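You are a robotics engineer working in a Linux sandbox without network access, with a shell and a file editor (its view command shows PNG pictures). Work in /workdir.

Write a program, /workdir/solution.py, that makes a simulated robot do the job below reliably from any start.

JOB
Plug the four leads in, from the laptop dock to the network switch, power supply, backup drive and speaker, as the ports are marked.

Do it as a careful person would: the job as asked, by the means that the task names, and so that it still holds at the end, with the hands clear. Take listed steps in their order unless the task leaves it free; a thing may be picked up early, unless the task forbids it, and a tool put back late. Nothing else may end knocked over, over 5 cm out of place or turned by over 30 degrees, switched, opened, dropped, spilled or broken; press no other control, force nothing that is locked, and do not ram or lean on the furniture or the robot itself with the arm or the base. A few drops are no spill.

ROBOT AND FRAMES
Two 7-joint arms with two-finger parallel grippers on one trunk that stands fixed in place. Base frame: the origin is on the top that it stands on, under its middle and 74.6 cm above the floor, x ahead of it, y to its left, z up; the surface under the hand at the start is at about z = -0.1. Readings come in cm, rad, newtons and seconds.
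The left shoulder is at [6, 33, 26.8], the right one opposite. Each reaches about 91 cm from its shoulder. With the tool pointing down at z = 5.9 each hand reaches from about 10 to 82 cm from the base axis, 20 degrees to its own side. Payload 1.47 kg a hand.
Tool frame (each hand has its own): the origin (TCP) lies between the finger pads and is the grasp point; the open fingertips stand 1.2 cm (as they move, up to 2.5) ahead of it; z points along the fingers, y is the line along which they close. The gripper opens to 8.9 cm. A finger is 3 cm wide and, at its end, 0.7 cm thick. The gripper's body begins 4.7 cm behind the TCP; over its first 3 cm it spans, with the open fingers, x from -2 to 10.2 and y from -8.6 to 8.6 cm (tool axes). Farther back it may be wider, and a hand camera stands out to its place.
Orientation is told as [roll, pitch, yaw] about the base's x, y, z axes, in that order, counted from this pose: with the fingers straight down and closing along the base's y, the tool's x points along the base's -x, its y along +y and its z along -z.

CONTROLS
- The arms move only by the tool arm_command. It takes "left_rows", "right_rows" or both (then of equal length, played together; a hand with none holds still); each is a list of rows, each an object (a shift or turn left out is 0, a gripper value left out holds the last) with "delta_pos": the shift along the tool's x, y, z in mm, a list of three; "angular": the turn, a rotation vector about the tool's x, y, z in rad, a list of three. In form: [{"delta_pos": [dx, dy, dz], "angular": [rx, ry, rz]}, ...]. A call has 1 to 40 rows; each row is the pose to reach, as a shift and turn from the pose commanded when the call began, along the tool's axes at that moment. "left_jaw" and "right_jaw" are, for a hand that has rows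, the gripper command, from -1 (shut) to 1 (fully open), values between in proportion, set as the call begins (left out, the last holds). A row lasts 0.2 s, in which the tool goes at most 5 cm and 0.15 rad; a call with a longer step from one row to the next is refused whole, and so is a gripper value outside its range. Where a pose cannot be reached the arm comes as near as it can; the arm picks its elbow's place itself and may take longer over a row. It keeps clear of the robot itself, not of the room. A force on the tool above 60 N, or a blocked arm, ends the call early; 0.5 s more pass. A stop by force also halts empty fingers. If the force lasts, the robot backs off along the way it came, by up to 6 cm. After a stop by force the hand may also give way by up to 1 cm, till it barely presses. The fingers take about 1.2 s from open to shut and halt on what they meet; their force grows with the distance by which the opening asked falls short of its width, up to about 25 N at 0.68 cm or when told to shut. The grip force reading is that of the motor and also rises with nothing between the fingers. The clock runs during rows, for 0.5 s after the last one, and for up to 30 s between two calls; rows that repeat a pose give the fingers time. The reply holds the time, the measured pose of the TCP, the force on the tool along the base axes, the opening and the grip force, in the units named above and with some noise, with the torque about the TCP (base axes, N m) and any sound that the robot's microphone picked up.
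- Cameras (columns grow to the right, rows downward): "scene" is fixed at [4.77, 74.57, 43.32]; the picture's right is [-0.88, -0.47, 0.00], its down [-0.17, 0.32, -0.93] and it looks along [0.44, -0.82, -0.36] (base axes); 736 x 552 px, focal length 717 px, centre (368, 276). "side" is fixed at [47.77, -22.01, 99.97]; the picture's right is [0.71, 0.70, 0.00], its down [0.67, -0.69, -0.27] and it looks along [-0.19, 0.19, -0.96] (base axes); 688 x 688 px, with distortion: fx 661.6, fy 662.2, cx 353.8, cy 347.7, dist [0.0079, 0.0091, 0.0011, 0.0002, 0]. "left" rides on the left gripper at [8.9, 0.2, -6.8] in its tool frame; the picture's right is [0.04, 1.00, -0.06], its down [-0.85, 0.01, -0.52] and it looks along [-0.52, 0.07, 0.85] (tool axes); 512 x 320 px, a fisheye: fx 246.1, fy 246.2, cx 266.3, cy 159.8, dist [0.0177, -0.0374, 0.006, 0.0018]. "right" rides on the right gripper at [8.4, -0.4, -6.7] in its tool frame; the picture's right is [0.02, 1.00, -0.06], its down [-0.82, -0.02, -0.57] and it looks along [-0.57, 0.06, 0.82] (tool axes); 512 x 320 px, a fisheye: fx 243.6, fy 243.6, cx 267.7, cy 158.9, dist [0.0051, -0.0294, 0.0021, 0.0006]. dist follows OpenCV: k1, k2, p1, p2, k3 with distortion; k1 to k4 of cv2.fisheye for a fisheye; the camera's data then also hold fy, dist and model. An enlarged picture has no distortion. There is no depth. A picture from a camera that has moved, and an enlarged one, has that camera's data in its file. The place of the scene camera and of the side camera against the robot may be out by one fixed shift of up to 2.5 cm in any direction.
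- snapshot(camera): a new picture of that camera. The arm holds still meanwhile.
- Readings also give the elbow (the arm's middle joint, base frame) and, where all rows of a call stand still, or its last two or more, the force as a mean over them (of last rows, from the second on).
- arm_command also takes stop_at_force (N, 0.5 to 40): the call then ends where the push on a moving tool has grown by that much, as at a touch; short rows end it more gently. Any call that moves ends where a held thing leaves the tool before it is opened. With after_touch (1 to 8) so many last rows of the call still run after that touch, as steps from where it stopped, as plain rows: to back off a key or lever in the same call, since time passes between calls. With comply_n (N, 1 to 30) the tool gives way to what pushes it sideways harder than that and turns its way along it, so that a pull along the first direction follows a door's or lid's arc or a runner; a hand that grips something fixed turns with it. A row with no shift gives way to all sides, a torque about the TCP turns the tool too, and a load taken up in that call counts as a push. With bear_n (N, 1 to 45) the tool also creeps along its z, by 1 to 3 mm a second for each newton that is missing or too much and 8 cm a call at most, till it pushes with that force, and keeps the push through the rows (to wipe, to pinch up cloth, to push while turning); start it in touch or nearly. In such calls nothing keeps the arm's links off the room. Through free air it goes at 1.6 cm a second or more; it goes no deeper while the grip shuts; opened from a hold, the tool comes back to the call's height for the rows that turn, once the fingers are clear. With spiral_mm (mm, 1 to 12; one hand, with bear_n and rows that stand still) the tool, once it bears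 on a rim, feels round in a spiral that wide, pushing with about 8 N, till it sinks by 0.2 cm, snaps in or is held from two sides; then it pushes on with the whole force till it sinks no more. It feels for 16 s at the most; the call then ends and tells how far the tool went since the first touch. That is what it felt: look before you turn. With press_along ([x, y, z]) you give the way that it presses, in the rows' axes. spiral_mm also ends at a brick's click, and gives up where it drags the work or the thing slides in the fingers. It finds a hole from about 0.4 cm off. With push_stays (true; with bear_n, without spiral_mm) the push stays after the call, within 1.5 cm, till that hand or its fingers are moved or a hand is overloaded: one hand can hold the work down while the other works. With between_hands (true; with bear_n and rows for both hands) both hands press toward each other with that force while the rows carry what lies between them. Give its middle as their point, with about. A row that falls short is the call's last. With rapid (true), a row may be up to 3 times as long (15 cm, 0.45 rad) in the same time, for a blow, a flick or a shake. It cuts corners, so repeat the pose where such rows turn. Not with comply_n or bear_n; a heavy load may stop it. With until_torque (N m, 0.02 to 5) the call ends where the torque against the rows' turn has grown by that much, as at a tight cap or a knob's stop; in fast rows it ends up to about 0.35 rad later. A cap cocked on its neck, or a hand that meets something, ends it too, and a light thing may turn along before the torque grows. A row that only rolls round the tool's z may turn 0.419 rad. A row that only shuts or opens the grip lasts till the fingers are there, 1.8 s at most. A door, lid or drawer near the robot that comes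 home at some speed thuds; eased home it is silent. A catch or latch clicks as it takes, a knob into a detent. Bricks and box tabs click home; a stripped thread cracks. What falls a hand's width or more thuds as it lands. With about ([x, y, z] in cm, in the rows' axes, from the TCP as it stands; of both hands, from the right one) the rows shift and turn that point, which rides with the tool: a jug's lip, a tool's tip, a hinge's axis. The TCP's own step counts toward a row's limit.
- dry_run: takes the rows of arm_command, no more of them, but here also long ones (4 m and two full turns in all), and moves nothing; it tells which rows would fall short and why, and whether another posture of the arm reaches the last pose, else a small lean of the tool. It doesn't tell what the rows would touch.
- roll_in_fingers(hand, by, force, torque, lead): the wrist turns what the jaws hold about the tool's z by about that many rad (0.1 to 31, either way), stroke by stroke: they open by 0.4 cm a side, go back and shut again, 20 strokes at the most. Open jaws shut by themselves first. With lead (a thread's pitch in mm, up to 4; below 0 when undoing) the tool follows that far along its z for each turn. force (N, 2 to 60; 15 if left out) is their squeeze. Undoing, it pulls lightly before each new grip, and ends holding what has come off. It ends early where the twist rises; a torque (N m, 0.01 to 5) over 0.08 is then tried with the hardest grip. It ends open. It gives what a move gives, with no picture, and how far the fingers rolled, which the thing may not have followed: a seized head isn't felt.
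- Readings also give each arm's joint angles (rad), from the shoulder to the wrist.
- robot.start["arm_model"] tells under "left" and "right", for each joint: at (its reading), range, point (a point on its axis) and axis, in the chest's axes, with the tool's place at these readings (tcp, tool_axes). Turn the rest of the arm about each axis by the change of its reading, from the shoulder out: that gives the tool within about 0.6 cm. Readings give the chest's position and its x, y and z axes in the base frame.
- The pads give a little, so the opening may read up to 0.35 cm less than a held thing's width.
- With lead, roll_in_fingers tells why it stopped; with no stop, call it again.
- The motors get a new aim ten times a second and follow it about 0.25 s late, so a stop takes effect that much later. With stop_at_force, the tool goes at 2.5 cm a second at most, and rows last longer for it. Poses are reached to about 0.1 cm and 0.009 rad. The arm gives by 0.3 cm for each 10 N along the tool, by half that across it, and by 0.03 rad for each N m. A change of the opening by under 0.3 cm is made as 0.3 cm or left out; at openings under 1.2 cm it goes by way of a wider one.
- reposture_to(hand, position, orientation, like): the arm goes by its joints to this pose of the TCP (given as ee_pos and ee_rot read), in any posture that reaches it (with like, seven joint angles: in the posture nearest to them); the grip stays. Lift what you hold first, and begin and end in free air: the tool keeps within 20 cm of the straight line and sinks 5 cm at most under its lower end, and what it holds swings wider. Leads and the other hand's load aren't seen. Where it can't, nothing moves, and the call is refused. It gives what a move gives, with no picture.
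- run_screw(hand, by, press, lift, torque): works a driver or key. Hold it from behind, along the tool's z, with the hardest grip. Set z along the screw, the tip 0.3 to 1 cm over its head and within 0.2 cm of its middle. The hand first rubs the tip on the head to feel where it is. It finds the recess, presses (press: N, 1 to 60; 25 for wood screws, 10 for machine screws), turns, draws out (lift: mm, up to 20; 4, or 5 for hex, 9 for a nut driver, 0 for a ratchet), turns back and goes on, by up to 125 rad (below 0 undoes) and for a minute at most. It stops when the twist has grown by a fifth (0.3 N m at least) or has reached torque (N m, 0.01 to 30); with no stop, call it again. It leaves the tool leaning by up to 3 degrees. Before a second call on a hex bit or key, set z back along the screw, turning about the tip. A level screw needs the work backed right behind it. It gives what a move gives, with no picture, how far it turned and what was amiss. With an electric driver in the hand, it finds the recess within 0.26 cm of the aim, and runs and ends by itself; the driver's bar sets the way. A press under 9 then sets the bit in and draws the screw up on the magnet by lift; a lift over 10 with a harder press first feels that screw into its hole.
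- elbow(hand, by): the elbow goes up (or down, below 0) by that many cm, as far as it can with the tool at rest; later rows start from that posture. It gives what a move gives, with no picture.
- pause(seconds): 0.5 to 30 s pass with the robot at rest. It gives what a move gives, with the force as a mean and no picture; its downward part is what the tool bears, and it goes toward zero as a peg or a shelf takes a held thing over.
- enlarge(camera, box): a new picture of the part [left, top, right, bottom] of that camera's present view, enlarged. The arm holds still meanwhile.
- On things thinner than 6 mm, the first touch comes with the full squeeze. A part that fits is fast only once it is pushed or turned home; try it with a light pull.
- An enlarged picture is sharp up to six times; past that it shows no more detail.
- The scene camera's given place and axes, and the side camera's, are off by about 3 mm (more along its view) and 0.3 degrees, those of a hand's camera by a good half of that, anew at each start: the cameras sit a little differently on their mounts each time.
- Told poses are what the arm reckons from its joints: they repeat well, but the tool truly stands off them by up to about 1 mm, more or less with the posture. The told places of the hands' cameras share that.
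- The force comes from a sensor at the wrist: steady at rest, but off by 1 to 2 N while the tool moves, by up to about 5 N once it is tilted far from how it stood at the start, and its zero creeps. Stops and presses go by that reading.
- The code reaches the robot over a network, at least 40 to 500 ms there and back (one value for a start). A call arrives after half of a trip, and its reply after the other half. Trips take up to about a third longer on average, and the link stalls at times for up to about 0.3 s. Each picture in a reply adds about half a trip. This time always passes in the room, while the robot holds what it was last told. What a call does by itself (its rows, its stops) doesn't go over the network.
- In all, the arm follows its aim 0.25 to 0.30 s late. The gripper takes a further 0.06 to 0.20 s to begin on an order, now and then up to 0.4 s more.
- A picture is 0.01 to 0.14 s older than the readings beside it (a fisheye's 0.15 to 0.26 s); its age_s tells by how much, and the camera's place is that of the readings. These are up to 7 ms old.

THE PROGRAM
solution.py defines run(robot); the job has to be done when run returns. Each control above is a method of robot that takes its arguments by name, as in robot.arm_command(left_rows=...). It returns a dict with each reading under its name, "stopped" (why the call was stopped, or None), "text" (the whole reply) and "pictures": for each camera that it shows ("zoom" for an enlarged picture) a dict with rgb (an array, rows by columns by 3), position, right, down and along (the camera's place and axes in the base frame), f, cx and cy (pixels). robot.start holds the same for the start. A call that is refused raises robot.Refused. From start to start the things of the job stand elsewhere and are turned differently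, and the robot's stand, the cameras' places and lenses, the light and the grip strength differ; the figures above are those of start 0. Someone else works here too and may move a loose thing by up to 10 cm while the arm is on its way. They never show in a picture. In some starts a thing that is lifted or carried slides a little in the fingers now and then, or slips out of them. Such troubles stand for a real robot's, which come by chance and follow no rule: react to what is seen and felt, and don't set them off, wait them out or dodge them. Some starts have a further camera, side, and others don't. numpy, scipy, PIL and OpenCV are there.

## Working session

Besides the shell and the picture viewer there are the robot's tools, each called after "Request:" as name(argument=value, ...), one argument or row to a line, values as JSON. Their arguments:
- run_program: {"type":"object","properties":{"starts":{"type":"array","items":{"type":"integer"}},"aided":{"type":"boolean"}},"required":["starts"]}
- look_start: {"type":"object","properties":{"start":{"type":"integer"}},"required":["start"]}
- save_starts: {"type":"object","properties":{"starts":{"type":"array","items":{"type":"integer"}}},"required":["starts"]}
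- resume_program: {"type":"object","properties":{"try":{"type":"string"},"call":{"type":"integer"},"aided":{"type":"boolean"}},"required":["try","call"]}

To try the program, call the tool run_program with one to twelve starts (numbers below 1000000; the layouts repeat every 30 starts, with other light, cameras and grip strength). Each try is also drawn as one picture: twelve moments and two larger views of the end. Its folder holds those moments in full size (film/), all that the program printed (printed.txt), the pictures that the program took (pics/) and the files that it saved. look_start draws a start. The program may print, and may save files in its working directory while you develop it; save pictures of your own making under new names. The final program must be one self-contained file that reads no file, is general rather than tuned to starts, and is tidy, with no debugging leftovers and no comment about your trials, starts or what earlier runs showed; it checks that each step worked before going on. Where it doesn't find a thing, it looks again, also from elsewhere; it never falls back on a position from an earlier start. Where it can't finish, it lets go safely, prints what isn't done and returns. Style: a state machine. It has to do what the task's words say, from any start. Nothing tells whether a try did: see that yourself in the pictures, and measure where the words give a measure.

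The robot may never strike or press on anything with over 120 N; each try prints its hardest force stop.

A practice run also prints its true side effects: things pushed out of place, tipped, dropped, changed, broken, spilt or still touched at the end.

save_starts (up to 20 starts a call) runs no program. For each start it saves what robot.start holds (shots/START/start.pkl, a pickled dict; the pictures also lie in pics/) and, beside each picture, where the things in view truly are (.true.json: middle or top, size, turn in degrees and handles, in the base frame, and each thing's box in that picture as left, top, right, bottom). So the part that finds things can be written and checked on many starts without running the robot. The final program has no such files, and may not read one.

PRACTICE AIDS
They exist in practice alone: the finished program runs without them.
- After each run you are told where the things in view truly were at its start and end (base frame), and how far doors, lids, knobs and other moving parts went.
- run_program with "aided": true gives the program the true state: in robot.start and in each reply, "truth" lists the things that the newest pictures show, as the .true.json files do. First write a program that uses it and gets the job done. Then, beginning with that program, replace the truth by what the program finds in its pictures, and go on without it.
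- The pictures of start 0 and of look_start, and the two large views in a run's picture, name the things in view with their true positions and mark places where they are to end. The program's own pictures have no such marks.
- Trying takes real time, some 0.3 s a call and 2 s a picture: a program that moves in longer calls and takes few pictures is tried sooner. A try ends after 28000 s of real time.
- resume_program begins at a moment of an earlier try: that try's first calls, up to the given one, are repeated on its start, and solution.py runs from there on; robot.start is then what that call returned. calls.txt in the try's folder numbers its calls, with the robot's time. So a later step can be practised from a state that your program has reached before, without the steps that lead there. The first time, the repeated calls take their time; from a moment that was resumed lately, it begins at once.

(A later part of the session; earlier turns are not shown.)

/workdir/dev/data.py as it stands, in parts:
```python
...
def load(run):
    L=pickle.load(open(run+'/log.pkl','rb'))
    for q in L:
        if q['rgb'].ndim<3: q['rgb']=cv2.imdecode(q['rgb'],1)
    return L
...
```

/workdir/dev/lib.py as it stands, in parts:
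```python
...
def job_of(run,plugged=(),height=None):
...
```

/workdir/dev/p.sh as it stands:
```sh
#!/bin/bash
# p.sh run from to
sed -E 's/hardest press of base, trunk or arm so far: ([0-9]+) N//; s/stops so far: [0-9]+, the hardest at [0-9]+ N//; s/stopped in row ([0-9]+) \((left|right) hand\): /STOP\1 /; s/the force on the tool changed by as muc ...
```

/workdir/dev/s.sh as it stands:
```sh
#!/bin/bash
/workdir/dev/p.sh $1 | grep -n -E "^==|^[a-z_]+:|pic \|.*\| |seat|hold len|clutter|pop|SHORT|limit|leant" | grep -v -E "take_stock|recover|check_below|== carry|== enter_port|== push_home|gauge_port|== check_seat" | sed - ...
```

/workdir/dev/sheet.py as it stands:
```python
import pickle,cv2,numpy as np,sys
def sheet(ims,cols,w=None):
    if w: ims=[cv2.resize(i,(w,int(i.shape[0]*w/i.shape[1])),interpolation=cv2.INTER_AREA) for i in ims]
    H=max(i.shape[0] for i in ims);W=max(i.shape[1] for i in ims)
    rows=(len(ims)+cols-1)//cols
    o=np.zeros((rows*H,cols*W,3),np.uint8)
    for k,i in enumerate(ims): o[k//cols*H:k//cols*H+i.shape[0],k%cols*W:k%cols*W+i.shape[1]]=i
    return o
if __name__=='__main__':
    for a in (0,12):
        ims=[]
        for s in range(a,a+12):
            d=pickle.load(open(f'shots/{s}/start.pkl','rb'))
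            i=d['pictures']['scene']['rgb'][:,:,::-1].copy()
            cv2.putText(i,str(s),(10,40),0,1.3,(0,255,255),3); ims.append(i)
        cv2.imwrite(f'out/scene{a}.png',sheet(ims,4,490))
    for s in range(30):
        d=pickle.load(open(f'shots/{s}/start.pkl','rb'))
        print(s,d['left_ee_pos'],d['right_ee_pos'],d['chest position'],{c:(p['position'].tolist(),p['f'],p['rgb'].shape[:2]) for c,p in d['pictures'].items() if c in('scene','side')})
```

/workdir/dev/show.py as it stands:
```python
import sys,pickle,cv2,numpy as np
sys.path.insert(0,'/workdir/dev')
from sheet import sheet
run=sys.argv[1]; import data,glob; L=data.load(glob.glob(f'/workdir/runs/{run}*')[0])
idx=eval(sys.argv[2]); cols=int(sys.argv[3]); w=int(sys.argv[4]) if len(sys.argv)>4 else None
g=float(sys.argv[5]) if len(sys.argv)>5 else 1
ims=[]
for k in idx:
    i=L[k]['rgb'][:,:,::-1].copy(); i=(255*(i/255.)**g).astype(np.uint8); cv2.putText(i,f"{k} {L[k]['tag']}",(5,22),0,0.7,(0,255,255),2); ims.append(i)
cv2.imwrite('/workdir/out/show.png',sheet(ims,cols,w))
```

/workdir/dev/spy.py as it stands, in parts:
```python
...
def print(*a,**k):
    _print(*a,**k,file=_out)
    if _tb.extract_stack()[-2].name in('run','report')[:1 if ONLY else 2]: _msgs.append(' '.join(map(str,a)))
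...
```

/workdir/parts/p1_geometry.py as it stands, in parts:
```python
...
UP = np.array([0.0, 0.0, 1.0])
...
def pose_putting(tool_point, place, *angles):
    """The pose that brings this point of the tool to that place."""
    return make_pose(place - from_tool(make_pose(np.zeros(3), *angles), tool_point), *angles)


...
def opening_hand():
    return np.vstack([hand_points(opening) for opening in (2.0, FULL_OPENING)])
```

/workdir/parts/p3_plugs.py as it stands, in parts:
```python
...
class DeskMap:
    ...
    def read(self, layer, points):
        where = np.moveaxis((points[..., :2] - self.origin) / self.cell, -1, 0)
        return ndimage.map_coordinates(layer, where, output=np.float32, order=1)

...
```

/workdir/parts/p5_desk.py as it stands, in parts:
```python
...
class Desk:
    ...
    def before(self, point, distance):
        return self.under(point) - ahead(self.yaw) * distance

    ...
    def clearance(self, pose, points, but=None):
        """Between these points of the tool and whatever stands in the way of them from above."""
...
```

View /workdir/out/show.png

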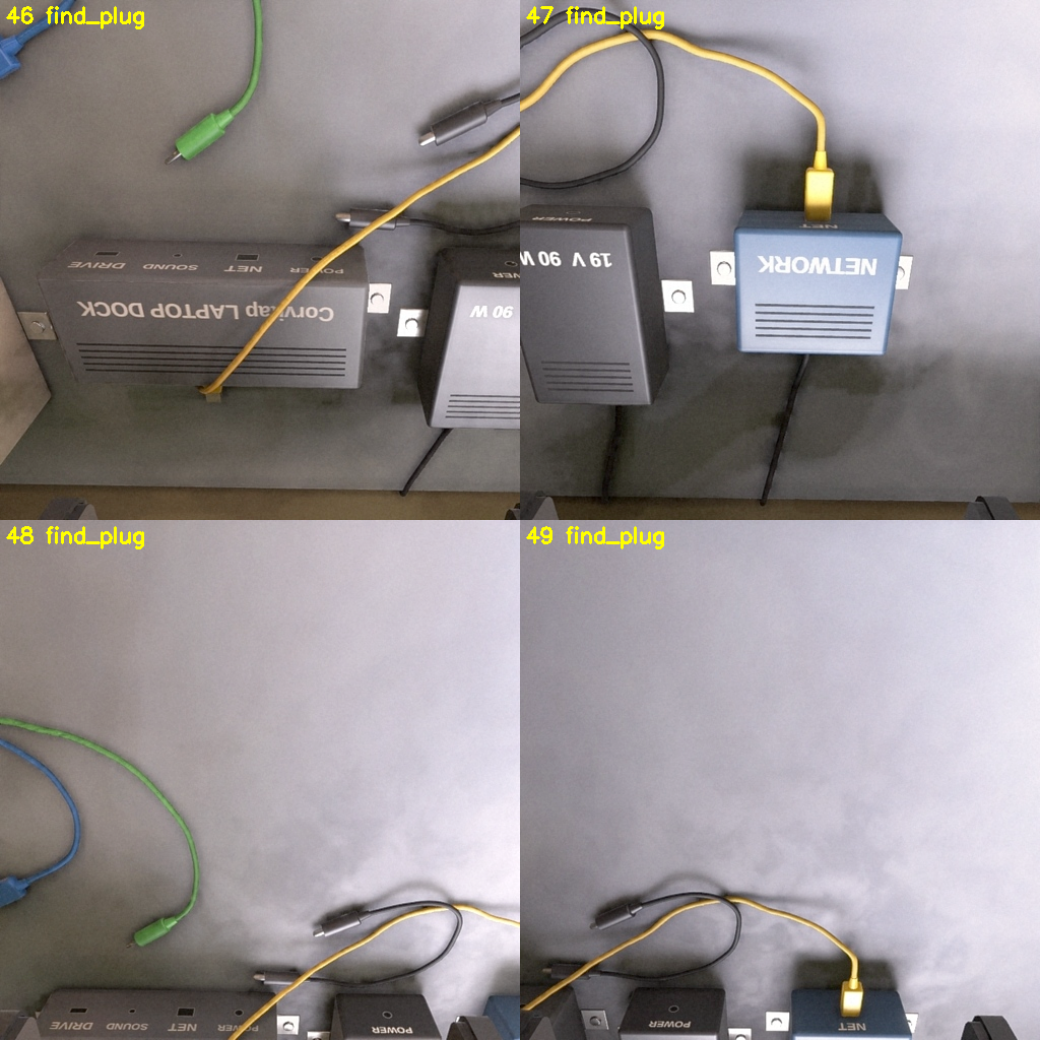

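```bash
cd /workdir && dev/p.sh 052_232 136 150 | cut -c1-200; ls runs | grep -E "start(22|52|82|112|142|172|202|232)$"; python dev/show.py 052_start232 "[50,51,52,53]" 2 520 0.7
```

```text
 pic | 46
 128 l [51.6 30.42 26.25] [-0. -0. 0.02] [ 0.4 -0.5 -0.3] 8.87 E43 J1.4,-1.6
 pic | 47
 130 l [29.96 7.08 26.13] [0. 0. 0.02] [ 0.5 0. -0.1] 8.87 E33 J1.9,-1.3
 pic | 48
 132 l [30.04 26.01 26.12] [-0. 0. 0.02] [ 0.3 -0.3 -0.1] 8.87 E49 J2.3,-1.4
 pic | 49
 134 l [29. 38.99 28.01] [ 0. 0. -0.] [ 0.3 -0.3 0. ] 8.87 E54 J2.3,-1.5
 135 l [36.95 10.52 57. ] [ 1.6 0.63 -2.36] [ 0.4 1.9 -1.4] 8.87 E50 J2.5,-0.1
 136 l [28.97 34.06 32.02] [ 0. -0. 1.] [ 0.5 0. -0.1] 8.87 E45 J2.5,1.6
 137 l [29.04 33.9 32.03] [ 0. -0. 0.99] [ 0.2 -0.2 0. ] 8.87 E45 J2.5,1.6
 138 l [37. 10.49 56.98] [ 1.6 0.63 -2.36] [ 0.3 1.6 -1.1] 8.87 E50 J2.5,-0.1
 139 l [28.99 39.06 28.01] [-0. 0. 0.] [ 0.1 -0.1 -0.4] 8.87 E47 J2.2,-1.4
 140 l [49.54 6.06 19.2 ] [-0. -0.13 0.01] [ 0.3 0.1 -0.6] 8.87 E30 J1.4,-1.6 left SHORT: row 12 (row 12: joint 1, 6 at its end; short by 2.0 cm and 0.0 rad)
 141 l [49.59 5.98 19.25] [-0. -0.13 0.01] [ 0.6 0.1 -0.3] 8.87 E30 J1.4,-1.6 left SHORT: row 2 (row 2: joint 1, 6 at its end; short by 2.8 cm and 0.0 rad)
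019_start82
021_start82
026_start82
027_start82
028_start112
029_start142
030_start22
031_start172
032_start172
033_start172
034_start142
034_start172
035_start142
035_start172
036_start142
036_start172
037_start142
037_start172
038_start202
051_start232
052_start232
```

View /workdir/out/show.png

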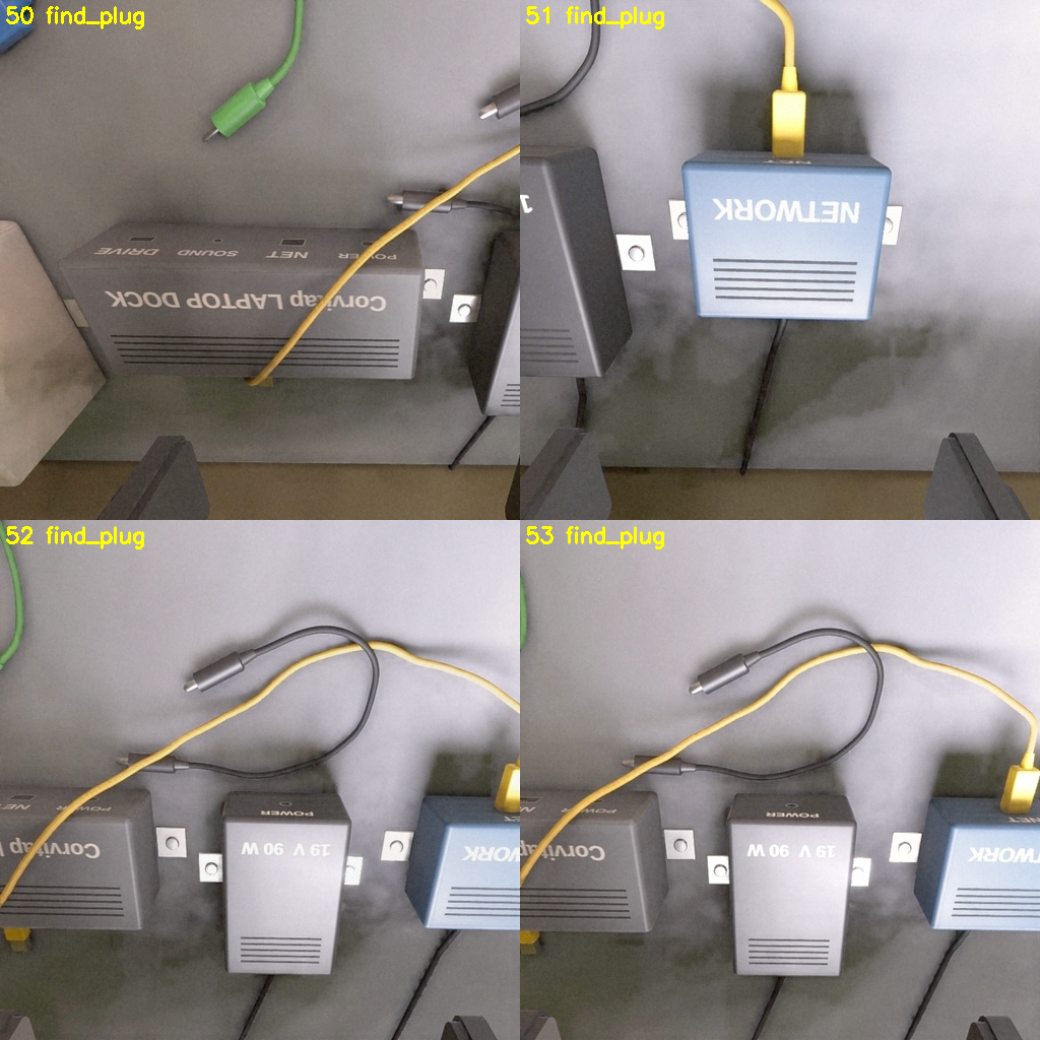

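```bash
cd /workdir && diff old/parts_050/p6_job.py parts/p6_job.py | head -80; cat > /tmp/t1.py <<'EOF'
exec(open('/workdir/dev/lib.py').read())
j=job_of('052_start232',[1]); d=j.desk
class H: pass
for eye in ([8.9,0.2,-6.8],[8.4,-0.4,-6.7],[8.9,0.5,-6.8]):
  h=H(); h.eye=np.array(eye)
  for b in (0.5,1.0,1.5):
    p=d.before(d.ports[0].mouth,-7.5-b)
    pose=pose_putting(h.eye,p+30*UP,d.yaw+np.pi/2,0)
    print(eye,b,round(d.clearance(pose,opening_hand()),2))
EOF
python /tmp/t1.py
```

```text
28a29
> OVER_CORDS = 6.0            # a hand's height over the desk at which it clears the plugged cords
116,118c117,118
<         behind_dock = desk.local(point)[0] - DOCK_SIZE[0]
<         if behind_dock > 0:         # what lies there shows only along the backs of the devices
<             point = point + (0.7 - behind_dock) * ahead(desk.yaw)
---
>         if desk.behind_dock(point) > 0:         # what lies there shows only along the backs of the devices
>             point = point + (1.5 - desk.behind_dock(point)) * ahead(desk.yaw)
137,138c137,138
<     def reach_down(self, pose, width):
<         """Set the fingers on the desk at this pose, astride something of that width."""
---
>     def reach_down(self, pose, width, leeway=0.2):
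>         """Set the fingers on the desk at this pose, or within the leeway of it, astride something of that width."""
143c143
<         if over_desk > 0.2:
---
>         if over_desk > leeway:
145c145,146
<         self.desk.felt(self.desk.height + over_desk)
---
>         if over_desk < CORD_RADIUS:
>             self.desk.felt(self.desk.height + over_desk)
148,151c149,157
<     def pinch(self, pose, width):
<         self.awkward.append(from_tool(pose, FINGERTIPS))
<         self.reach_down(pose, width)
<         self.shut_on(max(width - 0.3, 0.1), width + 0.45)
---
>     def pinch(self, hold):
>         """A plug's body is tall enough to be pinched even where a finger stands on a cord."""
>         self.awkward.append(from_tool(hold.pose, FINGERTIPS))
>         if hold.length:
>             self.reach_down(hold.pose, hold.width)
>             self.shut_on(0.1, hold.width + 0.45)
>         else:
>             self.reach_down(hold.pose, hold.width, leeway=0.58)
>             self.shut_on(hold.plug.lead.body[2] - 0.3, hold.width + 0.55)
156,158c162,167
<     def lay_down(self, *way):
<         if not self.hand.move(*way, step=0.5, guard=8):
<             raise Setback(f"the {self.port.lead.name} lead caught on the way")
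---
>     def lay_down(self, hold, place):
>         hand, (over, last) = self.hand, hold.laying(place)
>         points = hand_points(hold.width) if hold.length else self.hand_with_plug()
>         hand.move(*self.desk.route(hand.pose, over, points, OVER_CORDS), last, step=0.5, guard=8)
>         if np.linalg.norm(hand.pose[:3] - last[:3]) > 2:
>             raise Setback(f"the {place.lead.name} lead caught on the way")
168c177,181
<         hand.move(self.desk.room_over(hand.pose, 5 if hand.pose[2] < self.desk.height + 8 else 0), step=1.2)
---
>         for _ in range(4):
>             least = 5 if hand.pose[2] < self.desk.height + 8 else 0
>             if hand.move(self.desk.room_over(hand.pose, least), step=0.5, guard=10) or not hand.stopped:
>                 break
>             hand.shift(2 * ahead(bearing(hand.force)), step=0.3, guard=6)       # slacken a cord that a finger caught
236c249
<         self.use(self.nearest_hands(spot)[0])
---
>         self.use(self.nearest_hands(spot)[0], UNFOLDED if self.desk.behind_dock(spot) > 0 else FOLDED)
353,355c366,368
<         """Ways to pinch the plug or its cord that have room: cost, pose, length from the plug, width."""
<         plug, desk = self.plug, self.desk
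<         ways = [(grip.pose(plug), 0.0, plug.lead.body[1]) for grip in MOVING_GRIPS if plug.match]
---
>         """The ways to pinch the plug or its cord that have room, the most promising first."""
>         plug = self.plug
>         holds = [Hold(plug, grip.pose(plug)) for grip in MOVING_GRIPS if plug.match]
357,358c370
<             x, y, _ = cord[k - 3] - cord[k + 3]
<             yaw = np.arctan2(y, x)
---
>             yaw = bearing(cord[k - 3] - cord[k + 3])
360,368c372,383
<             ways.append((pose, level_distance(plug.middle, plug.tail) + k * CORD_STEP, 2 * CORD_RADIUS))
<         for pose, length, width in ways:
<             tips = from_tool(pose, FINGERTIPS)
<             if abs(pose[5]) < 2.2 and desk.clearance(pose, hand_points(width + PLAY)) > 0.4:
[8.9, 0.2, -6.8] 0.5 2.35
[8.9, 0.2, -6.8] 1.0 1.85
[8.9, 0.2, -6.8] 1.5 1.35
[8.4, -0.4, -6.7] 0.5 2.95
[8.4, -0.4, -6.7] 1.0 2.45
[8.4, -0.4, -6.7] 1.5 1.95
[8.9, 0.5, -6.8] 0.5 2.05
[8.9, 0.5, -6.8] 1.0 1.55
[8.9, 0.5, -6.8] 1.5 1.05
```

```bash
cd /workdir && ls; ls shots | tr '\n' ' '; ls runs/052_start232; ls shots/22/pics 2>/dev/null; cat dev/spy.py | head -120
```

```text
build.sh
dev
old
out
parts
pics
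runs
shots
solution.py
start0
0 1 10 11 12 13 14 15 16 17 18 19 2 20 21 22 23 24 25 26 27 28 29 3 4 5 6 7 8 9 calls.txt
film
film.png
log.pkl
pics
printed.txt
solution.py
trace.txt
000_left.json
000_left.png
000_left.true.json
000_right.json
000_right.png
000_right.true.json
000_scene.json
000_scene.png
000_scene.true.json
000_side.json
000_side.png
000_side.true.json


# ======== development wrapper ========
import pickle as _pk, time as _t, traceback as _tb
np.set_printoptions(precision=2,suppress=True,linewidth=200)
_out=open('trace.txt','w'); _print=print; _msgs=[]
def print(*a,**k):
    _print(*a,**k,file=_out)
    if _tb.extract_stack()[-2].name in('run','report')[:1 if ONLY else 2]: _msgs.append(' '.join(map(str,a)))
class Spy:
    def __init__(s,r): s.r=r; s.start=r.start; s.Refused=r.Refused; s.n=0; s.log=[]; s.state=''; s.clock=0; s.truth=None; s.seq=''
    def __getattr__(s,name):
        def f(**k):
            s.n+=1; o=getattr(s.r,name)(**k); s.clock=o.get('clock',s.clock)
            if name=='enlarge':
                q=dict(o['pictures']['zoom']); h=[h for h in s.job.hands if h.name==k['camera']][0]
                s.truth=o.get('truth'); q.update(rgb=cv2.imencode('.jpg',q['rgb'],[1,97])[1],tag=s.state,cam=h.name,pose=h.pose,open=h.opening,err=h.eye_error,truth=s.truth,n=s.n); s.log.append(q)
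            elif name=='dry_run':
                if 'short' in o['text']: print('   dry',o['text'][:170])
            else:
                h='left' if 'left_rows' in k or k.get('hand')=='left' else 'right'
                ex=[l.replace('hand out of reach, approached as far as the arm can','SHORT').replace(' (1 is at the shoulder)','')[:150] for l in o['text'].split('\n') if not l.startswith(('left_','right_','left joints','right joints','chest','clock','truth','hardest','stops so'))]
                d=s.job.desk; p=np.array(o[h+'_ee_pos']); F=np.array(o[h+'_wrist_force'])
                if d and s.state in('carry','enter_port','push_home'):
                    p=level_axes(d.yaw)@(p-d.seated_pose(s.job.port,s.job.grip)[:3]); F=level_axes(d.yaw)@F
                print('   ',s.n,h[0],p,np.array(o[h+'_ee_rot']),F,o[h+'_opening'],*[a[0].replace('s','g')+str(b) for a,b in k.items() if a in('bear_n','stop_at_force','by','spiral_mm')],'ROCK'*('bear_n' in k and len(k[h+'_rows'])>7),'E%.0f J%.1f,%.1f'%(o[h+'_elbow'][1],o[h+'_joint angles'][3],o[h+'_joint angles'][5]),*ex)
            return o
        return f
def _wrap(cls,name,after):
    g=getattr(cls,name)
    def f(self,*a,**k):
        o=g(self,*a,**k); after(self,o,*a,**k); return o
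    setattr(cls,name,f)
def _pl(p): return f'{p.lead.name[0]} {p.middle[:2]} {p.yaw:.2f} m{p.match:.2f}'
def run(robot):
    S=Spy(robot); job=S.job=Job(S); t0=_t.process_time()
    for st in State:
        if st.name!='DONE':
            def mk(n,g):
                def f():
                    S.state=n; p=job.port; S.seq+={'free_plug':'F','fetch_plug':'T','follow_cord':'C','regrip':'R','pick':'.'}.get(n,'')+(p.lead.name[0] if n=='enter_port' else '')
                    if n=='find_plug' and (S.clock>LIMIT or S.n>1300): return State.WITHDRAW
                    print(f'== {n} call {S.n} t {S.clock:.0f} pic {len(S.log)}',*((p.lead.name,p.device) if p and n!='find_plug' else ()))
                    o=g()
                    if n=='get_ready': print('  cam',[h.eye_error for h in job.hands])
                    if n=='read_ports' and ONLY:
                        for k,q in enumerate(job.desk.ports): q.tries=0 if k in ONLY else 99
                        job.round=ROUNDS
                    if n=='read_ports': print('  desk',job.desk.height,job.desk.yaw,job.desk.origin,np.array([[*job.desk.local(p.mouth),p.match] for p in job.desk.ports]).T)
                    if n=='pick': print('  touch',np.array(job.desk.touches))
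                    return o
                return f
            setattr(job,st.name.lower(),mk(st.name.lower(),getattr(job,st.name.lower())))
    def ch(self,o,hand,point,radius,port=None):
        S.log[-1]['chart']=dict(hiding=hand.solids()+[b.corners(.05) for b in self.blocks(but=port)],desk=o.desk,cell=o.cell,origin=self.origin,yaw=self.yaw,span=self.span,seat=port and (port.lead.name,port.mouth),lead=job.plug and job.plug.lead.name)
        o.pic=len(S.log)-1
    _wrap(Desk,'chart',ch)
    _wrap(DeskMap,'plugs',lambda m,o,lead:_tb.extract_stack()[-3].name in('<listcomp>','plugs') or print('  pic',m.pic,*map(_pl,o),sep=' | '))
    _wrap(DeskMap,'standoff',lambda m,o,home:print('  seat',home.lead.name,o and round(o,2)))
    _wrap(DeskMap,'cord',lambda m,o,*a:S.log[m.pic].update(cord=o))
    _wrap(DeskMap,'clutter',lambda m,o,*a,**k:S.state=='sight_plug' and print('  clutter %.2f'%o))
    _wrap(Job,'free_place',lambda j,o,c,k,h:print('  hold len %.1f'%h.length,_pl(j.plug),'->',_pl(o)))
    g_=find_ports
    def fp(v):
        o=g_(v)
        if S.state=='gauge_port': print('  gauge',*[(p.lead.name,job.desk.local(p.mouth),round(p.match,2)) for p in o if p.lead is job.port.lead])
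        return o
    globals()['find_ports']=fp
    try: job.run()
    finally:
        print('END t %.0f cpu %.0f'%(S.clock,_t.process_time()-t0))
        if job.desk: print('WANT',*['%.1f,%.1f'%tuple(plug_at(p).along((p.lead.tip-BOOT)/2)[:2]) for p in sorted(job.desk.ports,key=lambda p:LEADS.index(p.lead))],'z%.1f'%(job.desk.height+3))
        _print(S.seq); _print('; '.join(f'{m} x{_msgs.count(m)}' for m in dict.fromkeys(_msgs)).replace(' x1;',';')); _out.close()
        _pk.dump(S.log,open('log.pkl','wb'))
```

```bash
cd /workdir && python - <<'EOF'
import json,glob,numpy as np
t=json.load(open('shots/22/pics/000_side.true.json'))
print(type(t), (list(t)[:3] if isinstance(t,dict) else t[0]))
EOF
```

```text
<class 'dict'> ['time_s', 'things']
```

```bash
cd /workdir && python - <<'EOF'
import json,glob,numpy as np
def things(s):
    T={}
    for f in glob.glob(f'shots/{s}/pics/*.true.json'):
        for t in json.load(open(f))['things']: T[t['name']]=t
    return T
T=things(22)
for n,t in T.items(): print(n,{k:v for k,v in t.items() if k not in('name','box')})
EOF
```

```text
network lead {'centre': [45.2, 6.7, 2.5], 'corners': [[58.4, -5.2, 3.2], [44.5, 23.4, 0.5], [35.7, 15.9, 0.5], [58.0, -5.4, 1.3]], 'top_z': 7.2}
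network plug {'centre': [46.6, 24.4, 0.5], 'size': [1.5, 1.3, 5.0], 'yaw': -65.0, 'tilt': 90, 'foot_top_z': [-0.2, 1.1]}
power lead {'centre': [36.7, 10.9, 0.4], 'corners': [[44.5, 5.1, 0.4], [34.0, 16.1, 0.1], [32.0, 13.1, 0.4], [44.5, 5.1, 0.4]], 'top_z': 0.5}
power plug {'centre': [40.7, 13.4, 0.5], 'size': [1.2, 1.2, 4.8], 'yaw': -123.0, 'tilt': 88, 'foot_top_z': [-0.2, 1.2]}
drive lead {'centre': [31.8, -10.6, 0.1], 'corners': [[38.7, -10.3, 0.3], [33.7, -5.8, 0.0], [28.2, -13.9, 0.0], [31.1, -19.3, 0.3]], 'top_z': 0.3}
drive plug {'centre': [32.3, -21.2, 0.3], 'size': [1.7, 1.0, 4.8], 'yaw': -149.0, 'tilt': 90, 'foot_top_z': [-0.2, 0.8]}
sound lead {'centre': [31.0, -13.4, 0.1], 'corners': [[41.4, 1.1, 0.4], [31.5, 0.1, 0.0], [29.0, -27.6, 0.0], [39.3, -28.0, 0.4]], 'top_z': 0.4}
sound plug {'centre': [41.5, -27.1, 0.4], 'size': [1.2, 1.2, 5.1], 'yaw': -68.0, 'tilt': 90, 'foot_top_z': [-0.2, 1.0]}
```

```bash
cd /workdir && dev/s.sh 052_233 | grep -v "pic |" | tail -32 | head -24; n=$(dev/p.sh 052_233 | grep -n "caught on the way" | cut -d: -f1); dev/p.sh 052_233 $((n-12)) $((n+8)) | cut -c1-170
```

```text
283:== find_plug c209 p62
294:== sight_plug c218 p67 sound laptop dock
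297: clutter 0.65
298:== free_plug c220 p68 sound laptop dock
301: hold len 0.0 s [ 38.31 -12.17] -0.96 m0.86 -> s [36.8 -4.34] 0.06 m1.00
309:free_plug: the sound lead caught on the way
315:== find_plug c234 p69
326:== sight_plug c243 p74 sound laptop dock
329: clutter 0.03
330:== pick c245 p75 sound laptop dock
351: seat sound -0.08
353:== find_plug c261 p76
361:== sight_plug c267 p79 sound speaker
364:== free_plug c269 p80 sound speaker
367: hold len 3.8 s [ 43.55 -37.34] -0.85 m0.85 -> s [ 38.65 -35.57] -0.34 m1.00
378:== find_plug c282 p81
386:== sight_plug c288 p84 sound speaker
389: clutter 0.00
390:== pick c290 p85 sound speaker
410: seat sound 0.4
411:== regrip c305 p86 sound speaker
430: seat sound -0.04
434: seat drive 0.0
438: seat drive -0.08
 clutter 0.65
== free_plug call 220 t 433 pic 68 sound laptop dock
 221 r [39.42 -8.07 22.89] [ 0. -0.01 0.06] [ 0.2 -0.4 -0.4] 8.88 E-12 J1.7,-1.4
 pic | 68 | s [ 38.31 -12.17] -0.96 m0.86
 hold len 0.0 s [ 38.31 -12.17] -0.96 m0.86 -> s [36.8 -4.34] 0.06 m1.00
 225 r [ 38.94 -13.21 5.86] [-0. 0. -0.95] [ 0.2 -0.3 -0.3] 2.16 E-8 J2.1,-1.2
 226 r [ 38.94 -13.2 5.87] [-0. 0. -0.95] [ 0.3 -0.3 -0.2] 2.16 E-8 J2.1,-1.2
 227 r [ 39.08 -13.21 2.82] [-0. 0. -0.96] [ 0.2 -0.1 -0.6] 2.16 g7.0 E-7 J2.1,-1.2
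 228 r [ 39.07 -13.16 2.1 ] [-0. 0. -0.96] [-0.1 -0.3 0.1] 2.16 g3.5 E-7 J2.1,-1.1 STOP10 touch
 229 r [ 39.03 -13.25 2.22] [-0. 0. -0.96] [ 0.1 -0.2 -0.5] 2.16 E-7 J2.1,-1.1
 230 r [ 39.03 -13.25 2.21] [-0. 0. -0.96] [ 0.2 -0.2 -0.5] 1.17 E-7 J2.1,-1.1
 231 r [38.58 -7.33 5.69] [-0. -0.02 -0.26] [ 2.5 -2.5 -1.3] 1.17 g8 E-8 J2.0,-1.1 STOP23 touch
free_plug: the sound lead caught on the way
== recover call 231 t 459 pic 69 sound laptop dock
 232 r [ 39.02 -13.22 2.36] [-0.01 -0. -0.96] [ 0.4 -0.2 -0.6] 1.17 g6 E-7 J2.1,-1.2
 233 r [ 39.02 -13.21 2.37] [-0.01 -0. -0.96] [ 0.2 -0.2 -0.4] 2.37 E-7 J2.1,-1.2
 234 r [ 38.97 -13.22 7.34] [-0.01 0. -0.96] [ 0.3 -0.1 -0.5] 2.37 g10 E-8 J2.1,-1.2
== take_stock call 234 t 469 pic 69 sound laptop dock
== find_plug call 234 t 469 pic 69
 235 r [35.66 -7.8 24.46] [0. 0. 0.06] [ 0.1 -0.3 -0.4] 8.88 E-12 J1.8,-1.4
 pic | 69 | s [ 38.3 -12.11] -0.97 m0.86
```

```bash
cd /workdir && python dev/show.py 052_start233 "[67,68,69,74]" 2 480 0.8
```

```text
(no output)
```

View /workdir/out/show.png

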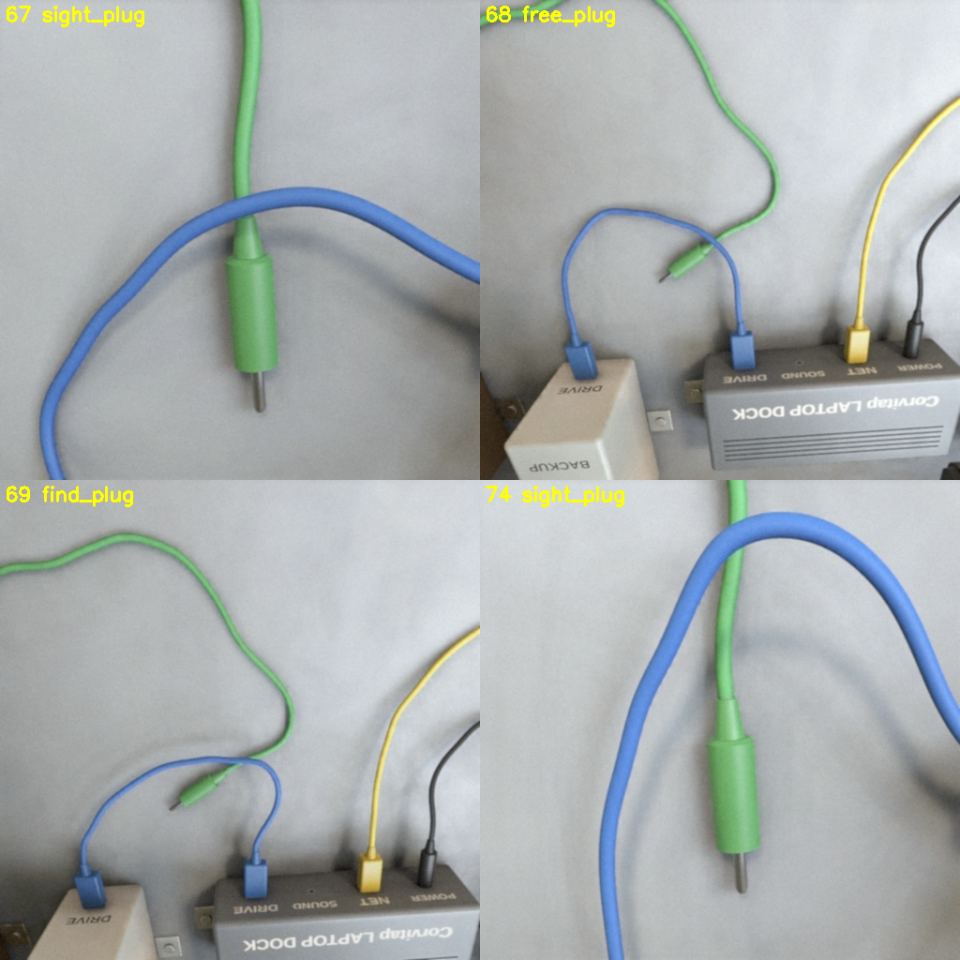

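```bash
cd /workdir; for r in runs/046_* runs/050_* runs/051_*; do echo "$(basename $r) $(( ${r##*start} % 30 )) $(head -2 $r/printed.txt | tr '\n' ' ' | cut -c1-190)"; done
```

```text
046_start210 0 .n.n.p.pF.d.d.s.s END t 499 cpu 42; WANT 46.8,3.1 39.7,33.7 45.5,7.4 42.7,19.5 48.5,-5.5 51.3,-17.6 47.8,-1.2 54.9,-31.6 z2.9 x1 
046_start211 1 .n.n.p.p.d.d.s.sRs END t 530 cpu 42; WANT 45.4,-1.9 44.9,29.3 45.1,2.5 44.8,14.8 45.2,-10.7 45.4,-23.1 45.5,-6.3 45.9,-37.6 z3.1 x1 
046_start212 2 .s.s.sRs.n.nF.p.p.dF.d.d enter_port: the sound plug did not find its port; enter_port: the drive plug did not find its port; END t 899 cpu 60; WANT 46.1,-0.1 46.9,31.2 46.0,4.3 46.3,16.7 45.
046_start213 3 .n.n.p.p.d.dF.sRs.s END t 743 cpu 51; WANT 43.7,2.5 38.4,33.3 42.8,6.8 40.7,19.0 45.0,-6.3 47.1,-18.5 44.6,-1.9 49.9,-32.7 z2.7 x1 
046_start214 4  get_ready: it found no way there; nothing moved; Not done: the ports were not found, so no lead is plugged in.; END t 16 cpu 0 x1 
046_start215 5 .n.n.pF.pF.s.sRs.d.d END t 593 cpu 51; WANT 46.3,6.4 45.8,37.7 46.0,10.8 45.8,23.2 46.3,-2.3 46.6,-14.7 46.6,2.1 47.2,-29.2 z2.4 x1 
046_start216 6 .pF.p.n.F.n.d.d.sF.sRs pick: the fingers came down on something; END t 827 cpu 65; WANT 40.7,-0.1 41.0,31.3 40.5,4.3 40.6,16.7 40.4,-8.9 40.3,-21.3 40.8,-4.5 40.4,-35.8 z2.7 x1 
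046_start217 7 .n.n.p.pF.s.sRs.d.d END t 550 cpu 45; WANT 46.1,10.8 42.5,41.9 45.4,15.2 43.9,27.5 46.9,2.2 48.4,-10.1 46.7,6.5 50.4,-24.5 z2.3 x1 
046_start218 8 .F.n.n.p.F.p.d.d.d.s.sRs pick: the fingers came down on something x2; enter_port: the drive plug did not find its port; END t 720 cpu 66; WANT 43.4,3.7 45.0,34.9 43.3,8.1 44.0,20.4 42.7,-5.2
046_start219 9 F.n.s.sRs.nF.p.p.d.d END t 709 cpu 51; WANT 44.9,4.3 47.7,35.4 45.0,8.7 46.2,21.1 43.9,-4.3 42.8,-16.7 44.7,0.1 41.9,-31.1 z2.8 x1 
050_start220 10 .nF.n.p.p.d.d.s.sRs END t 665 cpu 50; WANT 42.5,0.4 50.4,30.7 43.3,4.8 46.5,16.8 39.9,-8.0 36.8,-20.0 41.4,-3.8 33.5,-34.1 z2.2 x1 
050_start221 11 .n.n.p.p.d.d.s.sRs END t 645 cpu 36; WANT 44.6,-0.3 50.3,30.5 45.1,4.1 47.4,16.3 42.7,-8.9 40.5,-21.1 43.9,-4.6 38.3,-35.3 z2.3 x1 
050_start222 12 .n.nF.F.sRsCF.s.p.p.d.d free_plug: the sound lead caught on the way; pick: the fingers came down on something; END t 970 cpu 62; WANT 43.9,22.1 40.2,53.1 43.2,26.4 41.7,38.7 44.7,13.3 46.1,1
050_start223 13 .n.nF.pF.p.d.d.sF.sRs END t 707 cpu 54; WANT 48.4,4.9 52.3,35.9 48.8,9.3 50.3,21.6 47.1,-3.8 45.6,-16.1 48.0,0.5 44.2,-30.6 z2.8 x1 
050_start224 14 .p.p.p.n.n.d.d.s.sRs enter_port: the power plug did not find its port; END t 628 cpu 53; WANT 45.1,3.1 47.7,34.3 45.4,7.5 46.4,19.9 44.2,-5.7 43.3,-18.0 45.0,-1.3 42.5,-32.5 z2.5 x1 
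050_start225 15 .n.nF.pF.p.d.d.s.sRs END t 641 cpu 46; WANT 48.7,4.0 52.4,34.9 48.9,8.3 50.4,20.6 47.4,-4.7 46.1,-17.0 48.4,-0.4 44.7,-31.4 z2.4 x1 
050_start226 16 F.p.p.F.n.n.d.d.s.sRs pick: the fingers came down on something; END t 598 cpu 60; WANT 40.6,3.3 40.3,34.6 40.4,7.7 40.2,20.1 40.4,-5.6 40.5,-17.9 40.7,-1.1 41.0,-32.4 z2.2 x1 
050_start227 17 F.d.d.n.n.p.p.sFF.sRs END t 737 cpu 54; WANT 39.5,-5.5 41.8,25.7 39.5,-1.1 40.4,11.2 38.5,-14.2 37.7,-26.7 39.2,-9.9 36.9,-41.2 z3.0 x1 
050_start228 18 .n.n.p.p.s.sRsF.d.d END t 562 cpu 48; WANT 46.0,8.4 48.4,39.6 46.1,12.9 47.1,25.2 45.1,-0.3 44.2,-12.7 45.8,4.0 43.4,-27.2 z2.5 x1 
050_start229 19 .n.n.p.p.d.d.s.sRs END t 547 cpu 39; WANT 42.3,5.0 41.7,36.5 42.1,9.7 41.9,22.1 42.4,-3.5 42.7,-15.9 42.7,0.9 43.4,-30.4 z2.9 x1 
050_start244 4 .n.n.p.pF.d.dFF.s.s END t 644 cpu 63; WANT 45.0,2.9 46.9,34.0 45.0,7.2 45.8,19.6 44.3,-5.9 43.6,-18.3 44.9,-1.5 43.1,-32.8 z2.4 x1 
051_start230 20 F.n.n.p.p.d.d.s.sRs END t 606 cpu 42; WANT 42.0,2.9 36.7,33.8 41.0,7.3 39.0,19.5 43.2,-5.8 45.4,-18.0 42.9,-1.4 48.2,-32.2 z2.6 x1 
051_start231 21 .d.d.n.n.pF.p.sF.sRs END t 591 cpu 48; WANT 46.5,2.5 47.4,33.8 46.4,6.8 46.7,19.2 46.0,-6.3 45.7,-18.7 46.5,-2.0 45.7,-33.2 z2.8 x1 
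051_start232 22 F.nCFCFFFFCFF.p.p.d.d.s.sRsCFFFCFFFFCFCFCFFRRpFF free_plug: the network lead caught on the way x5; free_plug: there is no room to take the network lead x13; free_plug: the fingers came down 
051_start233 23 .n.nFFFFFFFF.p.d.dF.sF.sRsF.p free_plug: the fingers came down on something x8; END t 940 cpu 105; WANT 44.3,0.6 42.4,31.7 43.7,4.8 43.0,17.2 44.5,-8.3 45.3,-20.6 44.7,-3.8 46.5,-35.1 z2.7 x
051_start234 24 .s.sRs.nF.n.p.p.dF.d END t 664 cpu 51; WANT 47.6,2.3 47.1,33.6 47.3,6.7 47.1,19.1 47.5,-6.5 47.7,-18.9 47.8,-2.1 48.2,-33.4 z2.7 x1 
051_start235 25 .nF.n.p.p.s.sRs.dF.d END t 688 cpu 58; WANT 45.4,-1.1 37.8,29.4 44.1,3.2 41.1,15.3 47.3,-9.7 50.3,-21.7 46.6,-5.4 54.1,-35.7 z2.9 x1 
051_start236 26 .n.n.p.p.dF.d.sRsF.s END t 740 cpu 50; WANT 45.4,18.8 42.7,50.0 44.8,23.2 43.7,35.6 45.9,10.1 47.0,-2.4 45.9,14.5 48.5,-16.8 z2.5 x1 
051_start237 27 .n.n.p.p.d.d.s.sRs END t 619 cpu 43; WANT 44.8,5.8 36.9,36.1 43.4,10.0 40.3,22.0 46.7,-2.7 50.0,-14.7 46.0,1.7 53.9,-28.6 z2.8 x1 
051_start238 28 .n.n.p.p.d.dF.s.sRs END t 643 cpu 46; WANT 44.7,-0.4 49.8,30.4 45.3,3.9 47.3,16.2 43.1,-9.0 41.2,-21.3 44.2,-4.8 39.2,-35.6 z3.0 x1 
051_start239 29 .s.sRsFFF.F.F.F.F.F.F.p.p.dFFFF.dF.FFFFFF pick: the fingers shut to 1.72 cm; pick: the fingers shut to 1.89 cm x2; pick: the fingers shut to 1.81 cm; pick: the fingers shut to 1.85 cm x2; pi
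```

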